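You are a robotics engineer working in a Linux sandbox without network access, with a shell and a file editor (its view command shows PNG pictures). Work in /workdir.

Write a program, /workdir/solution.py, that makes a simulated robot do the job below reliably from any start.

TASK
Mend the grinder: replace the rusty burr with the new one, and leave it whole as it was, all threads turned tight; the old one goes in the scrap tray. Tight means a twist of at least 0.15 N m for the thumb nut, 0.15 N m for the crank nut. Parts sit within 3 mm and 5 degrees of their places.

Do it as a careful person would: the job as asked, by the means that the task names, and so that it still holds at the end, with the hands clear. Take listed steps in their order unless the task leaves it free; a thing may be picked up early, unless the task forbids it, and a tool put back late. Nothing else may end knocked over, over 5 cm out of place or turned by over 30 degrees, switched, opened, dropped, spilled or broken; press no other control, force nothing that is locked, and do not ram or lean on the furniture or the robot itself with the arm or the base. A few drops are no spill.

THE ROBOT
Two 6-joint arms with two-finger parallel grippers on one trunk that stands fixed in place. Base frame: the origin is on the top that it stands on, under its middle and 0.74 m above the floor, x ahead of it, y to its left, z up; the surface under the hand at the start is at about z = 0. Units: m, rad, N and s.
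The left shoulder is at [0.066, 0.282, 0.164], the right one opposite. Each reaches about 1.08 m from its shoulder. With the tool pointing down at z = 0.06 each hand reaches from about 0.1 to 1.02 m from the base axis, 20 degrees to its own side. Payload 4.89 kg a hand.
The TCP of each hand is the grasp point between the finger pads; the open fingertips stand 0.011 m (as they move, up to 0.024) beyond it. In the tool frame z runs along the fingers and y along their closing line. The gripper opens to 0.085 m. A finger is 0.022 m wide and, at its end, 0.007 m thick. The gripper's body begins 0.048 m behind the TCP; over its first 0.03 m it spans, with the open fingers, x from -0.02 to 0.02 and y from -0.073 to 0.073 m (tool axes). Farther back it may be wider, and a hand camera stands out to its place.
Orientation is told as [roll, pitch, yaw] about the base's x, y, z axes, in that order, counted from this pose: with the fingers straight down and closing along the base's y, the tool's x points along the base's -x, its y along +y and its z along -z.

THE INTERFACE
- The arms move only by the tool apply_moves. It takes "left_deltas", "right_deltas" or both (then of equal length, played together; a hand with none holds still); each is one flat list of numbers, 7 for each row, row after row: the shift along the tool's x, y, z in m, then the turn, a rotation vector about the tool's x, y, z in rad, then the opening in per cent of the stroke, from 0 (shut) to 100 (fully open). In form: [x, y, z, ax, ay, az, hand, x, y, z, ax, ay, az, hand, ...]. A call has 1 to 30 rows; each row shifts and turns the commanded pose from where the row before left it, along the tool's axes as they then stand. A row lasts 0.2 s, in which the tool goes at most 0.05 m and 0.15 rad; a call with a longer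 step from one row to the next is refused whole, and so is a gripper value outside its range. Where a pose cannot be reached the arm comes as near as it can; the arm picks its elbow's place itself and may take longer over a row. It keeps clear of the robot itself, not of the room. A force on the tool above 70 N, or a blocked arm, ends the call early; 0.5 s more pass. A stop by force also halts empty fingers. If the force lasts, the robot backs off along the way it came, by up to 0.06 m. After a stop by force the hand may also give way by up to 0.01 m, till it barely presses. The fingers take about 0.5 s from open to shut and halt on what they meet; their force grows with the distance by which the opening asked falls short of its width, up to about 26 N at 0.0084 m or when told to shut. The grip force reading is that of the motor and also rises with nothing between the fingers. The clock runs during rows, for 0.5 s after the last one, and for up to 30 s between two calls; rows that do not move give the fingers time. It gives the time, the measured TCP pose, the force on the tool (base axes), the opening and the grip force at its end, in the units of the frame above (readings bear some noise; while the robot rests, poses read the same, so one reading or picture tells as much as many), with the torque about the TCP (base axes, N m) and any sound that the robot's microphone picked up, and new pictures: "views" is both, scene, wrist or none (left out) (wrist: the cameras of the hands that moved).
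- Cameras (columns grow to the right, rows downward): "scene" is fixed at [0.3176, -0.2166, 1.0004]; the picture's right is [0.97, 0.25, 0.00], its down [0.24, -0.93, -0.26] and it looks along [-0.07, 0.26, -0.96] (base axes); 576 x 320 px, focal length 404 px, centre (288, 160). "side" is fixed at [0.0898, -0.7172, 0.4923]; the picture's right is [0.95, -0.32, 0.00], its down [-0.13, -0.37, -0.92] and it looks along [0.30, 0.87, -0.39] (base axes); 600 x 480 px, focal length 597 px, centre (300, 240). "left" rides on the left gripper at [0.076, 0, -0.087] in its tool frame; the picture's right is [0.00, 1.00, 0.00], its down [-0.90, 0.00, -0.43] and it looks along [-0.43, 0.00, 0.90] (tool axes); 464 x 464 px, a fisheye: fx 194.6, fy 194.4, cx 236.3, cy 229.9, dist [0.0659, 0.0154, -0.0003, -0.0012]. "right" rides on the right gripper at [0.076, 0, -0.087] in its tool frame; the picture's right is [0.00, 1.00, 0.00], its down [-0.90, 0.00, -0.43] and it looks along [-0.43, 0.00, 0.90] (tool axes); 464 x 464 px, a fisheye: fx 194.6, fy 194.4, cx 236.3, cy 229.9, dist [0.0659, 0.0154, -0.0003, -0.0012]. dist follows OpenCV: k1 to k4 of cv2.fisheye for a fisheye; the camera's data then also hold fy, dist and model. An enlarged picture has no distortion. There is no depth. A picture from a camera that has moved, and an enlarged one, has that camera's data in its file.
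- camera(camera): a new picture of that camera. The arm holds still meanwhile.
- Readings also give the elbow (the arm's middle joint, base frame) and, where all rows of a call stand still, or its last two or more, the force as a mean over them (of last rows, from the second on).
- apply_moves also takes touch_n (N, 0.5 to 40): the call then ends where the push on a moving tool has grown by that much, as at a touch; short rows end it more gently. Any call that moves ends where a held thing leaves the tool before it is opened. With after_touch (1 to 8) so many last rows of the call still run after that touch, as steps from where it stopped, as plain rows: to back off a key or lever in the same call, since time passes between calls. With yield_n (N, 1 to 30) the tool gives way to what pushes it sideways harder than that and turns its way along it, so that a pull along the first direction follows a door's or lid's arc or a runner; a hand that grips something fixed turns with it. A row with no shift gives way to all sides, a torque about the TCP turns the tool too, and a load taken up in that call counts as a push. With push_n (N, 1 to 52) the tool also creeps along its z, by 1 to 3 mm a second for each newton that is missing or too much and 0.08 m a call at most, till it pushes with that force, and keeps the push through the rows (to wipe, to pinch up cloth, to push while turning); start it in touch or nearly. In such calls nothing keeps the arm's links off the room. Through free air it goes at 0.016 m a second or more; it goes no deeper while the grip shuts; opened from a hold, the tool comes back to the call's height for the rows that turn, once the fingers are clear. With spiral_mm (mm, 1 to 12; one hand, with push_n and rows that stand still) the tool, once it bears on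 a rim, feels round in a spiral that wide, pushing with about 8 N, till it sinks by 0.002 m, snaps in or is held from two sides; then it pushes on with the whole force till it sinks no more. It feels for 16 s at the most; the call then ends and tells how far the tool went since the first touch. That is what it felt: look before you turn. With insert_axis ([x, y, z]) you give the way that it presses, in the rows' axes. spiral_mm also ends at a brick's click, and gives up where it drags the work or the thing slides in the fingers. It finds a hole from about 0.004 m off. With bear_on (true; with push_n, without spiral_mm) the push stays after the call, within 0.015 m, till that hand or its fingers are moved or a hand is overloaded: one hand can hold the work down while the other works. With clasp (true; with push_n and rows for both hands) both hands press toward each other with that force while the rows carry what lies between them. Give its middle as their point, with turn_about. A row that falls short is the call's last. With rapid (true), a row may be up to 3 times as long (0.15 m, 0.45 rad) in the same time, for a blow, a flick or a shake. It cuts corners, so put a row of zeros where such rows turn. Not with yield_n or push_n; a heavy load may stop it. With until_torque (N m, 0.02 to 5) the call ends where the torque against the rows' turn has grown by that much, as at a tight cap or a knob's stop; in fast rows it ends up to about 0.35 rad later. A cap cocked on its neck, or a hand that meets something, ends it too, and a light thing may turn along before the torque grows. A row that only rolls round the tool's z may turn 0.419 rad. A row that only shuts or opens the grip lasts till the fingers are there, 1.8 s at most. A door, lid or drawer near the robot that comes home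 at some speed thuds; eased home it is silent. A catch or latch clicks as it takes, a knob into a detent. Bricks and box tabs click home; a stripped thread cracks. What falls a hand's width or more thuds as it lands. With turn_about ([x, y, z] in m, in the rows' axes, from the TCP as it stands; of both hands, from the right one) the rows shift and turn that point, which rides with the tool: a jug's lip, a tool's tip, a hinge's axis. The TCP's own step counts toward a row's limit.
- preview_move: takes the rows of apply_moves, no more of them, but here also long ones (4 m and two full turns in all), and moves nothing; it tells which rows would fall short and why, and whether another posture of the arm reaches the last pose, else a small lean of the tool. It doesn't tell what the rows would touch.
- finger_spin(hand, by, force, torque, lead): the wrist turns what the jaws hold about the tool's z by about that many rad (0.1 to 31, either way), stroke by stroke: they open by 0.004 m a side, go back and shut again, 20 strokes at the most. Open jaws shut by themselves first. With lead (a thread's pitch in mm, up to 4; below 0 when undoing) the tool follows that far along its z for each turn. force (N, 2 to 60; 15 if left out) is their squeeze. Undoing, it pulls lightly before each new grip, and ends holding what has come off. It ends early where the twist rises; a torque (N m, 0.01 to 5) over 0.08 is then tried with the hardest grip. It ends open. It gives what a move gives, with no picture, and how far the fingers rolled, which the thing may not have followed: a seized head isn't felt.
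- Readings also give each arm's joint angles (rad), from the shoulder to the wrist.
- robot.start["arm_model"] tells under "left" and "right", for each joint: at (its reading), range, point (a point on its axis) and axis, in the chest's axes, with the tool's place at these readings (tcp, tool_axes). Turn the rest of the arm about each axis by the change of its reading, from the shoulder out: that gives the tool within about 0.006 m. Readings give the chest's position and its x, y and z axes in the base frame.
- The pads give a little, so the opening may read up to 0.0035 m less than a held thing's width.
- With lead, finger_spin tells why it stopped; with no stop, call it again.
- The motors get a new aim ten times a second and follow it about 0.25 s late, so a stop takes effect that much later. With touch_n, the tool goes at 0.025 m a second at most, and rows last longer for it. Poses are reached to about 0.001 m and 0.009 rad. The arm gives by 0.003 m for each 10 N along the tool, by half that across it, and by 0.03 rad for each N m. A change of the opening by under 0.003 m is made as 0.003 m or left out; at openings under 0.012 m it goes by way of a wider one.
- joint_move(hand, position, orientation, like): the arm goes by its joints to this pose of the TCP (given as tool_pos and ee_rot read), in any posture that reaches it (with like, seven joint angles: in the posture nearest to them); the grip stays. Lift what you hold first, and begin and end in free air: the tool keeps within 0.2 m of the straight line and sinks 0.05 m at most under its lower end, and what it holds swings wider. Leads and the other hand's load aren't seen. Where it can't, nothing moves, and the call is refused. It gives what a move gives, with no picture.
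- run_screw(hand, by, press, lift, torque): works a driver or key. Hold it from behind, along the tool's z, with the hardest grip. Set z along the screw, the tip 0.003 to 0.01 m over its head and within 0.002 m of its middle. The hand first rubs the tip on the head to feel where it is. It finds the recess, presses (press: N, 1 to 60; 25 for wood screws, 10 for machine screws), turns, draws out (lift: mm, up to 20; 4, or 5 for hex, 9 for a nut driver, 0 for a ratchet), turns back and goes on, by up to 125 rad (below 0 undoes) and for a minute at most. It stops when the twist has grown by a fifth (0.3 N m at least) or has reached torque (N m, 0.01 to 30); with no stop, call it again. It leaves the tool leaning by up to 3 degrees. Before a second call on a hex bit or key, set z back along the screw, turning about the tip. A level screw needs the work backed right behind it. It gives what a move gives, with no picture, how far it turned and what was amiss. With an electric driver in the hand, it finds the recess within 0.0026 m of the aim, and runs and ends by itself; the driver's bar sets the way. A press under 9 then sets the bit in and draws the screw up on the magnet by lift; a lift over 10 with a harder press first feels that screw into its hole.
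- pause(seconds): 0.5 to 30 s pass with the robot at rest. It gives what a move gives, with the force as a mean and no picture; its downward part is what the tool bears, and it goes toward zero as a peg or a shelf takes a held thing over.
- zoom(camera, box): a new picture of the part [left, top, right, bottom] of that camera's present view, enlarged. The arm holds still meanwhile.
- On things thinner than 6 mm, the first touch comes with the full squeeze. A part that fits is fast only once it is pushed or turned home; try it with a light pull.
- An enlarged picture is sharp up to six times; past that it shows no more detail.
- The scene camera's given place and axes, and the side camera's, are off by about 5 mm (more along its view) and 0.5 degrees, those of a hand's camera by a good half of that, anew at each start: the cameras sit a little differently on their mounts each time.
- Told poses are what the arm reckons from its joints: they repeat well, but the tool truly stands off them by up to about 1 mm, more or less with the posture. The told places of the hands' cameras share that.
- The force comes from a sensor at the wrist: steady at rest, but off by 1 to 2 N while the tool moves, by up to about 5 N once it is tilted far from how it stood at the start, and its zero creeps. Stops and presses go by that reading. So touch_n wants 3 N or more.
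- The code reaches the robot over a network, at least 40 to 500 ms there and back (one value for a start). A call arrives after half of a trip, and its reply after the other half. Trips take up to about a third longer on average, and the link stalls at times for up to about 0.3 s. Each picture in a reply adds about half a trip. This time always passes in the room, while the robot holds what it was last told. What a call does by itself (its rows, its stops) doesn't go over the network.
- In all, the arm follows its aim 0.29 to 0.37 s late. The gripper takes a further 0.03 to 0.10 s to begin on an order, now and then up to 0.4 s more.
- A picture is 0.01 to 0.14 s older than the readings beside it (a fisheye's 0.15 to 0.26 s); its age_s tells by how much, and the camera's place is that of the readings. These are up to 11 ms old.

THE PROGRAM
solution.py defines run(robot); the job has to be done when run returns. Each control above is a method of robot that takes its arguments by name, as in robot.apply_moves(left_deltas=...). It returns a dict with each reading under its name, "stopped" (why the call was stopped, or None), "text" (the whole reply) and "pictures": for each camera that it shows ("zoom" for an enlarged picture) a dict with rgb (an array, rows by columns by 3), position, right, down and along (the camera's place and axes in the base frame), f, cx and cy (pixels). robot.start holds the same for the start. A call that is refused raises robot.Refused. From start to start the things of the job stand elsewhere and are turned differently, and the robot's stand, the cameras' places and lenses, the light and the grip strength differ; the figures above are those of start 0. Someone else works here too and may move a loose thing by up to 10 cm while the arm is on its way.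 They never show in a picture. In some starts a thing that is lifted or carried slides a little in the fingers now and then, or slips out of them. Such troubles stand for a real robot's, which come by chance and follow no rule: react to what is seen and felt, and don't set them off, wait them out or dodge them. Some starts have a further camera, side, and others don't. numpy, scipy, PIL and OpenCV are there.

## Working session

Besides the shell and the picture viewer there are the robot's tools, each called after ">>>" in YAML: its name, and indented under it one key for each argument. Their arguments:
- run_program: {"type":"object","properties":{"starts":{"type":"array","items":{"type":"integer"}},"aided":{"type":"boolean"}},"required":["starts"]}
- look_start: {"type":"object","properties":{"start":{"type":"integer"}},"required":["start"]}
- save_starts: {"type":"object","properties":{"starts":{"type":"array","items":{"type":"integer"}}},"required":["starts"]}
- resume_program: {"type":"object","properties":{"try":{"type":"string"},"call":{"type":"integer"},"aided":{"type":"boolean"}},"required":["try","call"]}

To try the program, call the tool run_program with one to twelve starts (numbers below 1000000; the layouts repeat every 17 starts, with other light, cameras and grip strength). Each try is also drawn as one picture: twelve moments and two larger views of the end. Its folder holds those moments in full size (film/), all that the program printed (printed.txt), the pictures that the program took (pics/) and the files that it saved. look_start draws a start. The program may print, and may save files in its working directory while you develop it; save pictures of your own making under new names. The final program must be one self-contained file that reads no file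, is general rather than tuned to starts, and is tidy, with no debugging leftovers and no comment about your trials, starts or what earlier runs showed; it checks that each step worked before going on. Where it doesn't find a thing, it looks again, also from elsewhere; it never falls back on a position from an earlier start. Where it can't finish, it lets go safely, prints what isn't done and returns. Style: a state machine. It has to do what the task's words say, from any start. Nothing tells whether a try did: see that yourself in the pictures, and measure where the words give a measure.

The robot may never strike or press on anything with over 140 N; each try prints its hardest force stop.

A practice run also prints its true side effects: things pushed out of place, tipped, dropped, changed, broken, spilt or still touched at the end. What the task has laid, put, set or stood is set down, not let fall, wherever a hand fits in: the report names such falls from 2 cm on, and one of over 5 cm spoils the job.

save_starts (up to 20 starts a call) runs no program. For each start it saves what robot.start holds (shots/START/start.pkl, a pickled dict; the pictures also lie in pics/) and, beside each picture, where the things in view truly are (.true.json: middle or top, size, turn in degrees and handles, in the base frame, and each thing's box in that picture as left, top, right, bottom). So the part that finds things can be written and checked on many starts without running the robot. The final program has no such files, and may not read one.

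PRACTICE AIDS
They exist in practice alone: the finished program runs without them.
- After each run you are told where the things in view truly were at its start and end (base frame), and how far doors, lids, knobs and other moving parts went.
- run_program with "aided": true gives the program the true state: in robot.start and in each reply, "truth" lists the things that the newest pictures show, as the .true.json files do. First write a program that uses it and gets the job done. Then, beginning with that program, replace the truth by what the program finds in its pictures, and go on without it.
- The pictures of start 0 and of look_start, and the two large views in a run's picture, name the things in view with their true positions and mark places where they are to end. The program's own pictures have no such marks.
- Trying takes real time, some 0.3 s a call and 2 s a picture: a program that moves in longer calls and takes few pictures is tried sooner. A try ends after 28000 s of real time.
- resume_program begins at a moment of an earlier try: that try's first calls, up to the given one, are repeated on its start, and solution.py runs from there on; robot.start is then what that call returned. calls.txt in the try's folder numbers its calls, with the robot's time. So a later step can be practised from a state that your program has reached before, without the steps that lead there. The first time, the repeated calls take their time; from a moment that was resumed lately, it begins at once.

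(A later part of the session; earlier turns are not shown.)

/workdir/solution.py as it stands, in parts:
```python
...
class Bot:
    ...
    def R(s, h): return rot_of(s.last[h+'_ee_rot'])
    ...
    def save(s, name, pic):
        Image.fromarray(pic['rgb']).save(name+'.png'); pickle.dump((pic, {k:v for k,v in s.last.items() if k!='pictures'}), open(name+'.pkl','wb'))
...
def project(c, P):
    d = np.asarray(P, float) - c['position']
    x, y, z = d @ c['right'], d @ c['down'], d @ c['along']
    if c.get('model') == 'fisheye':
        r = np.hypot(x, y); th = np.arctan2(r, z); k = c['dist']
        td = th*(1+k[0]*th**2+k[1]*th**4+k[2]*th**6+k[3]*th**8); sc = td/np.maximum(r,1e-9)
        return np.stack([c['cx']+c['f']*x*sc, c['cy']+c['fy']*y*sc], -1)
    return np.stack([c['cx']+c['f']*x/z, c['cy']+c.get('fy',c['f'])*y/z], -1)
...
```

```bash
cd /workdir
mkdir -p src; cat > src/10_head.py <<'E'
"""Mend the coffee grinder: swap the rusty burr for the new one and rebuild the grinder.

The job is a state machine (class Job). Every part is found with the hand cameras by
fitting its edges, is measured again in the fingers before it is put on, and every
step is checked by sight or by feel before the next begins.
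"""
import math
from dataclasses import dataclass

import cv2
import numpy as np
from scipy.optimize import least_squares
from scipy.spatial.transform import Rotation

# ---------------------------------------------------------------- geometry

UP = np.array([0.0, 0.0, 1.0])
TOOL_DOWN = np.diag([-1.0, 1.0, -1.0])
TURN = 2 * math.pi


def vec(*values):
    return np.array(values, float)


def unit(v):
    return v / max(np.linalg.norm(v), 1e-12)


def heading(angle):
    return vec(math.cos(angle), math.sin(angle), 0)


def bearing(v):
    return math.atan2(v[1], v[0])


def at_height(point, z):
    return vec(point[0], point[1], z)


def flat_distance(a, b):
    return math.hypot(a[0] - b[0], a[1] - b[1])


def wrap(angle, period=TURN):
    return (angle + period / 2) % period - period / 2


def rotation(rotvec):
    return Rotation.from_rotvec(rotvec).as_matrix()


def rotvec_of(matrix):
    return Rotation.from_matrix(matrix).as_rotvec()


def swing(a, b):
    """The shortest rotation that takes direction a to direction b."""
    axis = np.cross(a, b)
    if np.linalg.norm(axis) < 1e-9:
        axis = np.cross(a, vec(0.6, 0.8, 0.1))
    return rotation(unit(axis) * math.acos(np.clip(a @ b, -1, 1)))


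def tool_axes(yaw, pitch=0.0):
    return Rotation.from_euler('xyz', [0, pitch, yaw]).as_matrix() @ TOOL_DOWN


@dataclass(frozen=True)
class Pose:
    """A place p with axes R (as columns)."""
    p: np.ndarray
    R: np.ndarray

    @staticmethod
    def upright(point, yaw=0.0):
        return Pose(np.array(point, float), rotation(UP * yaw))

    def __matmul__(self, other):
        return Pose(self.p + self.R @ other.p, self.R @ other.R)

    def inverse(self):
        return Pose(-self.R.T @ self.p, self.R.T)

    def apply(self, points):
        return np.asarray(points) @ self.R.T + self.p

    def shifted(self, offset):
        return Pose(self.p + offset, self.R)

    def turned(self, rotvec):
        return Pose(self.p, rotation(rotvec) @ self.R)

    @property
    def axis(self):
        return self.R[:, 2]

    @property
    def yaw(self):
        return bearing(self.R[:, 0])

    @property
    def tilt(self):
        return math.acos(np.clip(self.R[2, 2], -1, 1))


ORIGIN = Pose.upright([0, 0, 0])


E
cat > src/20_vision.py <<'E'
# ---------------------------------------------------------------- pictures and edge fitting

class View:
    """A picture, with the camera's pose corrected by its measured mounting error."""

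    def __init__(self, picture, correction=ORIGIN):
        axes = np.column_stack([picture['right'], picture['down'], picture['along']])
        self.told = Pose(np.array(picture['position'], float), Rotation.from_matrix(axes).as_matrix())
        self.pose = self.told @ correction
        self.focal = vec(picture['f'], picture.get('fy', picture['f']))
        self.centre = vec(picture['cx'], picture['cy']) - 0.5
        self.dist = picture['dist'] if picture.get('model') == 'fisheye' else None
        self.rgb = np.asarray(picture['rgb'], np.float32)
        self.tones = cv2.GaussianBlur(np.log(self.rgb + 20), (0, 0), 1.0)

    def project(self, points):
        local = (np.asarray(points) - self.pose.p) @ self.pose.R
        return self.centre + self.focal * image_plane(local, self.dist)

    def inside(self, pixels, margin=3):
        height, width = self.rgb.shape[:2]
        u, v = pixels[..., 0], pixels[..., 1]
        return (u > margin) & (u < width - margin) & (v > margin) & (v < height - margin)

    def top_down(self, image, centre, z, reach, cell):
        """The image laid onto the level plane at height z, indexed [x, y], and where it is valid."""
        steps = np.arange(-reach, reach + 1) * cell
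        grid = np.stack(np.meshgrid(centre[0] + steps, centre[1] + steps, [z], indexing='ij'), -1)
        pixels = self.project(grid[:, :, 0])
        return sample(image, pixels), self.inside(pixels)


def image_plane(local, dist=None):
    """Points in a camera's axes, projected for a focal length of 1."""
    if dist is None:
        return local[..., :2] / np.maximum(local[..., 2:], 1e-3)
    off_axis = np.maximum(np.linalg.norm(local[..., :2], axis=-1, keepdims=True), 1e-9)
    angle = np.minimum(np.arctan2(off_axis, local[..., 2:]), 1.6)
    bend = 1 + sum(k * angle ** (2 * i + 2) for i, k in enumerate(dist))
    return local[..., :2] * angle * bend / off_axis


def sample(image, pixels):
    return cv2.remap(image, pixels.astype(np.float32), None, cv2.INTER_LINEAR,
                     borderMode=cv2.BORDER_REPLICATE)


@dataclass(frozen=True)
class Outline:
    """Points on a thing's edges, each with the edge's direction.

    sign is +1 where the picture must grow brighter to the right of that direction
    (seen from above), -1 where darker, and 0 where either may be.
    """
    points: np.ndarray
    tangents: np.ndarray
    signs: np.ndarray

    def __add__(self, other):
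        return Outline(np.vstack([self.points, other.points]), np.vstack([self.tangents, other.tangents]),
                       np.concatenate([self.signs, other.signs]))

    def placed(self, pose):
        return Outline(pose.apply(self.points), self.tangents @ pose.R.T, self.signs)

    def only(self, keep):
        return Outline(self.points[keep], self.tangents[keep], self.signs[keep])


def ring(radius, z=0.0, count=32, sign=0, x=0.0):
    a = (np.arange(count) + 0.5) * TURN / count
    return Outline(np.column_stack([x + radius * np.cos(a), radius * np.sin(a), np.full(count, z)]),
                   np.column_stack([-np.sin(a), np.cos(a), np.zeros(count)]), np.full(count, sign))


def line(a, b, count=8, sign=0):
    a, b = vec(*a), vec(*b)
    along = np.linspace(0.1, 0.9, count)[:, None]
    return Outline(a + along * (b - a), np.tile(unit(b - a), (count, 1)), np.full(count, sign))


def rectangle(length, width, z=0.0, count=8, sign=0):
    corners = [(i * length / 2, j * width / 2, z) for i, j in ((1, -1), (1, 1), (-1, 1), (-1, -1))]
    sides = [line(corners[i - 1], corners[i], count, sign) for i in range(4)]
    return sides[0] + sides[1] + sides[2] + sides[3]


def edge_strength(slope, sign):
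    """How strong an edge is, from the slope of the three colours across it."""
    size = np.sqrt((slope ** 2).mean(-1))
    return np.where(sign == 0, size, np.maximum(sign * slope.mean(-1), 0))


def search(outline, view, centre, radius, yaws=(0.0,), cell=0.0005, count=1):
    """The best places of an upright thing within radius of centre: a list of (score, pose)."""
    span = max(1, round(radius / cell))
    reach = span + int(np.hypot(*outline.points[:, :2].T).max() / cell) + 2
    pixel = np.linalg.norm(view.project(centre + vec(cell, 0, 0)) - view.project(centre))
    tones = cv2.GaussianBlur(view.tones, (0, 0), max(0.6 * pixel, 0.3))
    heights = np.round(outline.points[:, 2], 3)
    directions = np.arange(24) * TURN / 24
    slopes, maps = {}, {}
    for z in set(heights):
        image, valid = view.top_down(tones, centre, centre[2] + z, reach, cell)
        slopes[z] = [slope * valid[..., None] for slope in np.gradient(image, axis=(0, 1))]

    def response(z, direction, sign):
        key = z, direction if sign else direction % 12, sign
        if key not in maps:
            (dx, dy), (c, s, _) = slopes[z], heading(directions[direction])
            across = edge_strength(s * dx - c * dy, sign)
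            along = edge_strength(c * dx + s * dy, 0)
            maps[key] = (np.maximum(across - 0.5 * along, 0) / (across + 0.03)).astype(np.float32)
        return maps[key]

    scores = np.zeros((len(yaws), 2 * span + 1, 2 * span + 1), np.float32)
    for total, yaw in zip(scores, yaws):
        turned = outline.placed(Pose.upright([0, 0, 0], yaw))
        for point, tangent, sign, z in zip(turned.points, turned.tangents, turned.signs, heights):
            i, j = np.round(point[:2] / cell).astype(int) + reach - span
            direction = round(bearing(tangent) / TURN * 24) % 24
            total += response(z, direction, sign)[i:i + 2 * span + 1, j:j + 2 * span + 1]
    best, best_yaw = scores.max(0) / len(heights), scores.argmax(0)
    found = []
    for _ in range(count):
        i, j = np.unravel_index(best.argmax(), best.shape)
        place = centre + vec(i - span, j - span, 0) * cell
        found.append((float(best[i, j]), Pose.upright(place, yaws[best_yaw[i, j]])))
        best[max(i - 12, 0):i + 13, max(j - 12, 0):j + 13] = 0
    return found


def nearest_edges(outline, view, window):
    """For each point of a placed outline: its normal in the picture, the edge found along it, a weight."""
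    pixels = view.project(outline.points)
    along = view.project(outline.points + 1e-4 * outline.tangents) - pixels
    along /= np.maximum(np.linalg.norm(along, axis=1, keepdims=True), 1e-9)
    normals = np.column_stack([-along[:, 1], along[:, 0]])
    offsets = np.arange(-window - 1, window + 1.01, 0.5)
    profile = np.mean([sample(view.tones, (pixels + side * along)[:, None] + offsets[:, None] * normals[:, None])
                       for side in (-2, 0, 2)], axis=0)
    strength = edge_strength(profile[:, 2:] - profile[:, :-2], outline.signs[:, None])
    before, here, after = strength[:, :-2], strength[:, 1:-1], strength[:, 2:]
    offsets = offsets[2:-2]
    merit = np.where((here >= before) & (here > after), here / (here + 0.05), 0)
    merit *= np.exp(-(offsets / window) ** 2)
    rows, peak = np.arange(len(pixels)), merit.argmax(1)
    before, here, after = before[rows, peak], here[rows, peak], after[rows, peak]
    shift = offsets[peak] + 0.25 * np.clip((after - before) / np.maximum(2 * here - before - after, 1e-6), -1, 1)
    weights = here ** 2 / (here ** 2 + 0.015 ** 2) * (merit[rows, peak] > 0) * view.inside(pixels)
    return normals, pixels + shift[:, None] * normals, weights


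def refine(outline, views, pose, freedom, windows=(8, 6, 4, 3, 2.5, 2.5)):
    """Fit a pose to the edges in the views; returns it and the share of the outline that was matched.

    freedom says how far the pose is expected to be off: along, then about, its own three axes.
    """
    freedom = np.array(freedom, float)
    change = np.zeros(6)

    def moved(scaled):
        step = scaled * freedom
        return pose @ Pose(step[:3], rotation(step[3:]))

    def misfit(scaled, edges):
        points = moved(scaled).apply(outline.points)
        return np.concatenate([((view.project(points) - found) * normals).sum(1)
                               for view, (normals, found, _) in zip(views, edges)])

    for window in windows:
        placed = outline.placed(moved(change))
        edges = [nearest_edges(placed, view, window) for view in views]
        weights = np.concatenate([weight for _, _, weight in edges])
        errors = misfit(change, edges)
        slopes = np.column_stack([(misfit(change + 0.01 * d, edges) - errors) / 0.01 for d in np.eye(6)])
        step = np.zeros(6)
        for _ in range(4):
            trust = 0.25 * weights / (1 + ((errors + slopes @ step) / (0.3 * window)) ** 2)
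            step = -np.linalg.solve(slopes.T @ (trust[:, None] * slopes) + np.eye(6),
                                    slopes.T @ (trust * errors) + change)
        change = change + step
    return moved(change), float(np.mean(weights * (np.abs(misfit(change, edges)) < 1.2)))


E
cat > dev/vt.py <<'E'
import pickle,glob,sys,json,os
for f in sorted(glob.glob('/workdir/src/*.py')): exec(compile(open(f).read(),f,'exec'))
from PIL import Image, ImageDraw
np.set_printoptions(precision=4,suppress=True,linewidth=160)
def load(f,corr=ORIGIN):
    pic,L=pickle.load(open(f,'rb')); v=View(pic,corr); v.L=L; v.pic=pic; return v
def draw(view,outs,scale=1,gain=1.5,label=''):
    im=np.clip(view.rgb*gain,0,255).astype(np.uint8); im=cv2.resize(im,None,fx=scale,fy=scale,interpolation=cv2.INTER_CUBIC)
    for o,col in zip(outs,[(0,255,0),(0,255,255),(255,0,255),(255,255,0)]*5):
        P=o.points if hasattr(o,'points') else np.atleast_2d(o)
        for u,v in (view.project(P)+0.5)*scale-0.5:
            if abs(u)<5000 and abs(v)<5000: cv2.circle(im,(int(u*16),int(v*16)),16,col,-1,cv2.LINE_AA,4)
    cv2.putText(im,label,(3,14),0,0.5,(255,255,0)); return im
def tile(ims,cols,out='/workdir/tmp/a.png',size=None):
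    if size: ims=[cv2.resize(i,(size,int(size*i.shape[0]/i.shape[1])),interpolation=cv2.INTER_AREA) for i in ims]
    h=max(i.shape[0] for i in ims); w=max(i.shape[1] for i in ims); W=np.zeros((h*((len(ims)+cols-1)//cols),w*min(cols,len(ims)),3),np.uint8)
    for k,i in enumerate(ims): W[(k//cols)*h:(k//cols)*h+i.shape[0],(k%cols)*w:(k%cols)*w+i.shape[1]]=i
    Image.fromarray(W).save(out)
def truth0(s):
    T={}
    for f in glob.glob(f'/workdir/shots/{s%17}/pics/*.true.json'):
        for t in json.load(open(f))['things']: T.setdefault(t['name'],t)
    return T
E
cat > dev/t1.py <<'E'
exec(open('/workdir/dev/vt.py').read())
import time
# nominal mount from readings
A=[]
for f in glob.glob('runs/009_*/cal*.pkl'):
    v=load(f); T=Pose(np.array(v.L['left_tool_pos']),Rotation.from_euler('xyz',v.L['left_ee_rot']).as_matrix()@TOOL_DOWN); m=T.inverse()@v.told
    A.append(np.r_[m.p,m.R[:,2],m.R[:,0]])
print(np.mean(A,0).round(5).tolist(),np.std(A,0))
ims=[]
for s in (2,5,7,9):
    G=np.array(truth0(s)['crank nut']['centre']); G[2]=0.2115
    for k in range(6):
        v=load(f'runs/009_start{s}/cal{k}.pkl'); t=time.time()
        o=ring(0.0124,0,48)+ring(0.0032,0,20,1)
        sc,p=search(o,v,G,0.01,cell=0.0003)[0]
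        p2,q=refine(o,[v],p,[.002,.002,.004,0,0,0])
        # radial edge profile
        res=[]
        for r0 in (0.0032,0.0124):
            oo=ring(r0,0,48).placed(p2); n,e,w=nearest_edges(oo,v,3); d=((e-v.project(oo.points))*n).sum(1); res.append(np.median(d))
        print(s,k,'%.2f %.2f'%(sc,q),(p2.p-G)*1000,np.round(res,2),'%.2fs'%(time.time()-t))
        if s==2: ims.append(draw(v,[o.placed(p2)]))
tile(ims,3)
E
python3 dev/t1.py
```

```text
[0.0761, -0.00159, -0.08602, -0.43069, -0.00029, 0.9025, -0.00036, 1.0, 0.00015] [0.0002 0.0002 0.0002 0.0012 0.0012 0.0006 0.0014 0.     0.0012]
2 0 0.68 0.91 [ 1.3261 -0.2951 -3.4353] [ 0.6  -0.11] 0.06s
2 1 0.72 0.77 [-0.3935 -2.03   -1.782 ] [0.21 0.05] 0.06s
2 2 0.71 0.91 [-1.8681 -0.4199 -2.808 ] [ 0.42 -0.13] 0.06s
2 3 0.79 0.50 [-2.587  -1.8632 -0.1891] [-0.38 -0.01] 0.06s
2 4 0.76 0.80 [-0.4078 -1.8368 -0.4458] [-0.3  0. ] 0.06s
2 5 0.79 0.51 [ 1.4914 -0.1712 -0.1503] [-0.36 -0.16] 0.06s
5 0 0.74 0.89 [ 3.044  -1.7563 -0.9221] [ 0.63 -0.04] 0.06s
5 1 0.73 0.97 [-2.7476 -3.4303 -1.161 ] [ 0.8  -0.07] 0.06s
5 2 0.77 0.97 [-3.6819  2.777  -0.9344] [ 0.6  -0.01] 0.06s
5 3 0.80 0.95 [-3.6593  2.4789 -1.1256] [ 0.92 -0.04] 0.06s
5 4 0.76 0.98 [-2.6956 -3.6548 -0.9189] [ 0.6  -0.08] 0.06s
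5 5 0.82 0.96 [ 3.5559 -1.6321 -0.7325] [ 0.96 -0.05] 0.06s
7 0 0.59 0.87 [ 1.3584 -3.1432  3.9529] [0.46 0.08] 0.06s
7 1 0.58 0.89 [-2.9723 -1.986   3.864 ] [0.67 0.07] 0.06s
7 2 0.60 0.93 [-1.5167  2.4216  4.2425] [0.44 0.06] 0.06s
7 3 0.65 0.97 [-1.8527  2.2998  4.0957] [ 0.52 -0.02] 0.06s
7 4 0.72 0.98 [-2.4853 -2.3042  3.5783] [0.45 0.07] 0.06s
7 5 0.69 0.97 [ 1.5417 -3.2154  3.7365] [ 0.64 -0.03] 0.06s
9 0 0.59 0.81 [ 0.1237 -4.5162  3.7005] [0.64 0.05] 0.06s
9 1 0.52 0.75 [-4.4813  0.834   4.1031] [0.47 0.04] 0.06s
9 2 0.60 0.81 [1.0168 5.3215 4.0917] [0.19 0.04] 0.06s
9 3 0.60 0.97 [1.4208 4.9697 4.416 ] [ 0.61 -0.02] 0.06s
9 4 0.74 0.98 [-4.3453  0.7956  3.4487] [0.43 0.07] 0.06s
9 5 0.66 0.98 [-0.0559 -4.334   3.8614] [ 0.57 -0.01] 0.06s
```

View /workdir/tmp/a.png

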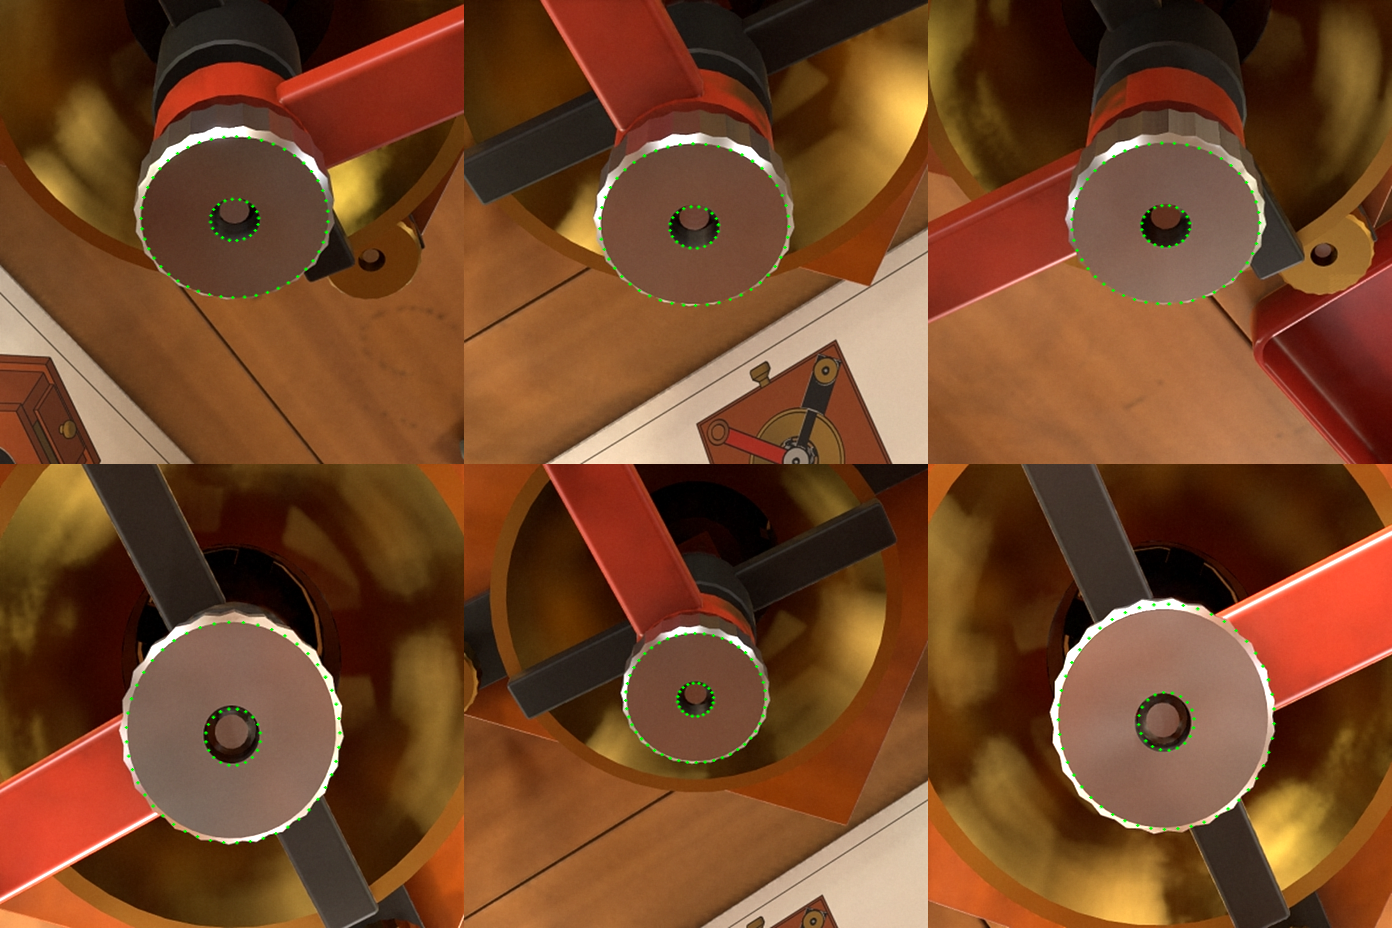

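```bash
cd /workdir; ls; ls src dev runs; cat src/10_head.py src/20_vision.py
```

```text
dev
pics
runs
shots
show_truth.py
solution.py
src
start0
tmp
dev:
base.py
base2.py
e1.py
e10.py
e11.py
e2.py
e3.py
e4.py
e5.py
e6.py
e7.py
e8.py
e9.py
mont.py
t1.py
vt.py

runs:
002_start0
003_start0
004_start0
005_start0
006_start0
007_start0
008_start0
009_start2
009_start5
009_start7
009_start9
010_start0
011_start0
012_start0
012_start1
012_start10
012_start11
012_start12
012_start15
012_start16
012_start3
012_start6
012_start7

src:
10_head.py
20_vision.py
"""Mend the coffee grinder: swap the rusty burr for the new one and rebuild the grinder.

The job is a state machine (class Job). Every part is found with the hand cameras by
fitting its edges, is measured again in the fingers before it is put on, and every
step is checked by sight or by feel before the next begins.
"""
import math
from dataclasses import dataclass

import cv2
import numpy as np
from scipy.optimize import least_squares
from scipy.spatial.transform import Rotation

# ---------------------------------------------------------------- geometry

UP = np.array([0.0, 0.0, 1.0])
TOOL_DOWN = np.diag([-1.0, 1.0, -1.0])
TURN = 2 * math.pi


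def vec(*values):
    return np.array(values, float)


def unit(v):
    return v / max(np.linalg.norm(v), 1e-12)


def heading(angle):
    return vec(math.cos(angle), math.sin(angle), 0)


def bearing(v):
    return math.atan2(v[1], v[0])


def at_height(point, z):
    return vec(point[0], point[1], z)


def flat_distance(a, b):
    return math.hypot(a[0] - b[0], a[1] - b[1])


def wrap(angle, period=TURN):
    return (angle + period / 2) % period - period / 2


def rotation(rotvec):
    return Rotation.from_rotvec(rotvec).as_matrix()


def rotvec_of(matrix):
    return Rotation.from_matrix(matrix).as_rotvec()


def swing(a, b):
    """The shortest rotation that takes direction a to direction b."""
    axis = np.cross(a, b)
    if np.linalg.norm(axis) < 1e-9:
        axis = np.cross(a, vec(0.6, 0.8, 0.1))
    return rotation(unit(axis) * math.acos(np.clip(a @ b, -1, 1)))


def tool_axes(yaw, pitch=0.0):
    return Rotation.from_euler('xyz', [0, pitch, yaw]).as_matrix() @ TOOL_DOWN


@dataclass(frozen=True)
class Pose:
    """A place p with axes R (as columns)."""
    p: np.ndarray
    R: np.ndarray

    @staticmethod
    def upright(point, yaw=0.0):
        return Pose(np.array(point, float), rotation(UP * yaw))

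    def __matmul__(self, other):
        return Pose(self.p + self.R @ other.p, self.R @ other.R)

    def inverse(self):
        return Pose(-self.R.T @ self.p, self.R.T)

    def apply(self, points):
        return np.asarray(points) @ self.R.T + self.p

    def shifted(self, offset):
        return Pose(self.p + offset, self.R)

    def turned(self, rotvec):
        return Pose(self.p, rotation(rotvec) @ self.R)

    @property
    def axis(self):
        return self.R[:, 2]

    @property
    def yaw(self):
        return bearing(self.R[:, 0])

    @property
    def tilt(self):
        return math.acos(np.clip(self.R[2, 2], -1, 1))


ORIGIN = Pose.upright([0, 0, 0])


# ---------------------------------------------------------------- pictures and edge fitting

class View:
    """A picture, with the camera's pose corrected by its measured mounting error."""

    def __init__(self, picture, correction=ORIGIN):
        axes = np.column_stack([picture['right'], picture['down'], picture['along']])
        self.told = Pose(np.array(picture['position'], float), Rotation.from_matrix(axes).as_matrix())
        self.pose = self.told @ correction
        self.focal = vec(picture['f'], picture.get('fy', picture['f']))
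        self.centre = vec(picture['cx'], picture['cy']) - 0.5
        self.dist = picture['dist'] if picture.get('model') == 'fisheye' else None
        self.rgb = np.asarray(picture['rgb'], np.float32)
        self.tones = cv2.GaussianBlur(np.log(self.rgb + 20), (0, 0), 1.0)

    def project(self, points):
        local = (np.asarray(points) - self.pose.p) @ self.pose.R
        return self.centre + self.focal * image_plane(local, self.dist)

    def inside(self, pixels, margin=3):
        height, width = self.rgb.shape[:2]
        u, v = pixels[..., 0], pixels[..., 1]
        return (u > margin) & (u < width - margin) & (v > margin) & (v < height - margin)

    def top_down(self, image, centre, z, reach, cell):
        """The image laid onto the level plane at height z, indexed [x, y], and where it is valid."""
        steps = np.arange(-reach, reach + 1) * cell
        grid = np.stack(np.meshgrid(centre[0] + steps, centre[1] + steps, [z], indexing='ij'), -1)
        pixels = self.project(grid[:, :, 0])
        return sample(image, pixels), self.inside(pixels)


def image_plane(local, dist=None):
    """Points in a camera's axes, projected for a focal length of 1."""
    if dist is None:
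        return local[..., :2] / np.maximum(local[..., 2:], 1e-3)
    off_axis = np.maximum(np.linalg.norm(local[..., :2], axis=-1, keepdims=True), 1e-9)
    angle = np.minimum(np.arctan2(off_axis, local[..., 2:]), 1.6)
    bend = 1 + sum(k * angle ** (2 * i + 2) for i, k in enumerate(dist))
    return local[..., :2] * angle * bend / off_axis


def sample(image, pixels):
    return cv2.remap(image, pixels.astype(np.float32), None, cv2.INTER_LINEAR,
                     borderMode=cv2.BORDER_REPLICATE)


@dataclass(frozen=True)
class Outline:
    """Points on a thing's edges, each with the edge's direction.

    sign is +1 where the picture must grow brighter to the right of that direction
    (seen from above), -1 where darker, and 0 where either may be.
    """
    points: np.ndarray
    tangents: np.ndarray
    signs: np.ndarray

    def __add__(self, other):
        return Outline(np.vstack([self.points, other.points]), np.vstack([self.tangents, other.tangents]),
                       np.concatenate([self.signs, other.signs]))

    def placed(self, pose):
        return Outline(pose.apply(self.points), self.tangents @ pose.R.T, self.signs)

    def only(self, keep):
        return Outline(self.points[keep], self.tangents[keep], self.signs[keep])


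def ring(radius, z=0.0, count=32, sign=0, x=0.0):
    a = (np.arange(count) + 0.5) * TURN / count
    return Outline(np.column_stack([x + radius * np.cos(a), radius * np.sin(a), np.full(count, z)]),
                   np.column_stack([-np.sin(a), np.cos(a), np.zeros(count)]), np.full(count, sign))


def line(a, b, count=8, sign=0):
    a, b = vec(*a), vec(*b)
    along = np.linspace(0.1, 0.9, count)[:, None]
    return Outline(a + along * (b - a), np.tile(unit(b - a), (count, 1)), np.full(count, sign))


def rectangle(length, width, z=0.0, count=8, sign=0):
    corners = [(i * length / 2, j * width / 2, z) for i, j in ((1, -1), (1, 1), (-1, 1), (-1, -1))]
    sides = [line(corners[i - 1], corners[i], count, sign) for i in range(4)]
    return sides[0] + sides[1] + sides[2] + sides[3]


def edge_strength(slope, sign):
    """How strong an edge is, from the slope of the three colours across it."""
    size = np.sqrt((slope ** 2).mean(-1))
    return np.where(sign == 0, size, np.maximum(sign * slope.mean(-1), 0))


def search(outline, view, centre, radius, yaws=(0.0,), cell=0.0005, count=1):
    """The best places of an upright thing within radius of centre: a list of (score, pose)."""
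    span = max(1, round(radius / cell))
    reach = span + int(np.hypot(*outline.points[:, :2].T).max() / cell) + 2
    pixel = np.linalg.norm(view.project(centre + vec(cell, 0, 0)) - view.project(centre))
    tones = cv2.GaussianBlur(view.tones, (0, 0), max(0.6 * pixel, 0.3))
    heights = np.round(outline.points[:, 2], 3)
    directions = np.arange(24) * TURN / 24
    slopes, maps = {}, {}
    for z in set(heights):
        image, valid = view.top_down(tones, centre, centre[2] + z, reach, cell)
        slopes[z] = [slope * valid[..., None] for slope in np.gradient(image, axis=(0, 1))]

    def response(z, direction, sign):
        key = z, direction if sign else direction % 12, sign
        if key not in maps:
            (dx, dy), (c, s, _) = slopes[z], heading(directions[direction])
            across = edge_strength(s * dx - c * dy, sign)
            along = edge_strength(c * dx + s * dy, 0)
            maps[key] = (np.maximum(across - 0.5 * along, 0) / (across + 0.03)).astype(np.float32)
        return maps[key]

    scores = np.zeros((len(yaws), 2 * span + 1, 2 * span + 1), np.float32)
    for total, yaw in zip(scores, yaws):
        turned = outline.placed(Pose.upright([0, 0, 0], yaw))
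        for point, tangent, sign, z in zip(turned.points, turned.tangents, turned.signs, heights):
            i, j = np.round(point[:2] / cell).astype(int) + reach - span
            direction = round(bearing(tangent) / TURN * 24) % 24
            total += response(z, direction, sign)[i:i + 2 * span + 1, j:j + 2 * span + 1]
    best, best_yaw = scores.max(0) / len(heights), scores.argmax(0)
    found = []
    for _ in range(count):
        i, j = np.unravel_index(best.argmax(), best.shape)
        place = centre + vec(i - span, j - span, 0) * cell
        found.append((float(best[i, j]), Pose.upright(place, yaws[best_yaw[i, j]])))
        best[max(i - 12, 0):i + 13, max(j - 12, 0):j + 13] = 0
    return found


def nearest_edges(outline, view, window):
    """For each point of a placed outline: its normal in the picture, the edge found along it, a weight."""
    pixels = view.project(outline.points)
    along = view.project(outline.points + 1e-4 * outline.tangents) - pixels
    along /= np.maximum(np.linalg.norm(along, axis=1, keepdims=True), 1e-9)
    normals = np.column_stack([-along[:, 1], along[:, 0]])
    offsets = np.arange(-window - 1, window + 1.01, 0.5)
    profile = np.mean([sample(view.tones, (pixels + side * along)[:, None] + offsets[:, None] * normals[:, None])
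                       for side in (-2, 0, 2)], axis=0)
    strength = edge_strength(profile[:, 2:] - profile[:, :-2], outline.signs[:, None])
    before, here, after = strength[:, :-2], strength[:, 1:-1], strength[:, 2:]
    offsets = offsets[2:-2]
    merit = np.where((here >= before) & (here > after), here / (here + 0.05), 0)
    merit *= np.exp(-(offsets / window) ** 2)
    rows, peak = np.arange(len(pixels)), merit.argmax(1)
    before, here, after = before[rows, peak], here[rows, peak], after[rows, peak]
    shift = offsets[peak] + 0.25 * np.clip((after - before) / np.maximum(2 * here - before - after, 1e-6), -1, 1)
    weights = here ** 2 / (here ** 2 + 0.015 ** 2) * (merit[rows, peak] > 0) * view.inside(pixels)
    return normals, pixels + shift[:, None] * normals, weights


def refine(outline, views, pose, freedom, windows=(8, 6, 4, 3, 2.5, 2.5)):
    """Fit a pose to the edges in the views; returns it and the share of the outline that was matched.

    freedom says how far the pose is expected to be off: along, then about, its own three axes.
    """
    freedom = np.array(freedom, float)
    change = np.zeros(6)

    def moved(scaled):
        step = scaled * freedom
        return pose @ Pose(step[:3], rotation(step[3:]))

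    def misfit(scaled, edges):
        points = moved(scaled).apply(outline.points)
        return np.concatenate([((view.project(points) - found) * normals).sum(1)
                               for view, (normals, found, _) in zip(views, edges)])

    for window in windows:
        placed = outline.placed(moved(change))
        edges = [nearest_edges(placed, view, window) for view in views]
        weights = np.concatenate([weight for _, _, weight in edges])
        errors = misfit(change, edges)
        slopes = np.column_stack([(misfit(change + 0.01 * d, edges) - errors) / 0.01 for d in np.eye(6)])
        step = np.zeros(6)
        for _ in range(4):
            trust = 0.25 * weights / (1 + ((errors + slopes @ step) / (0.3 * window)) ** 2)
            step = -np.linalg.solve(slopes.T @ (trust[:, None] * slopes) + np.eye(6),
                                    slopes.T @ (trust * errors) + change)
        change = change + step
    return moved(change), float(np.mean(weights * (np.abs(misfit(change, edges)) < 1.2)))
```

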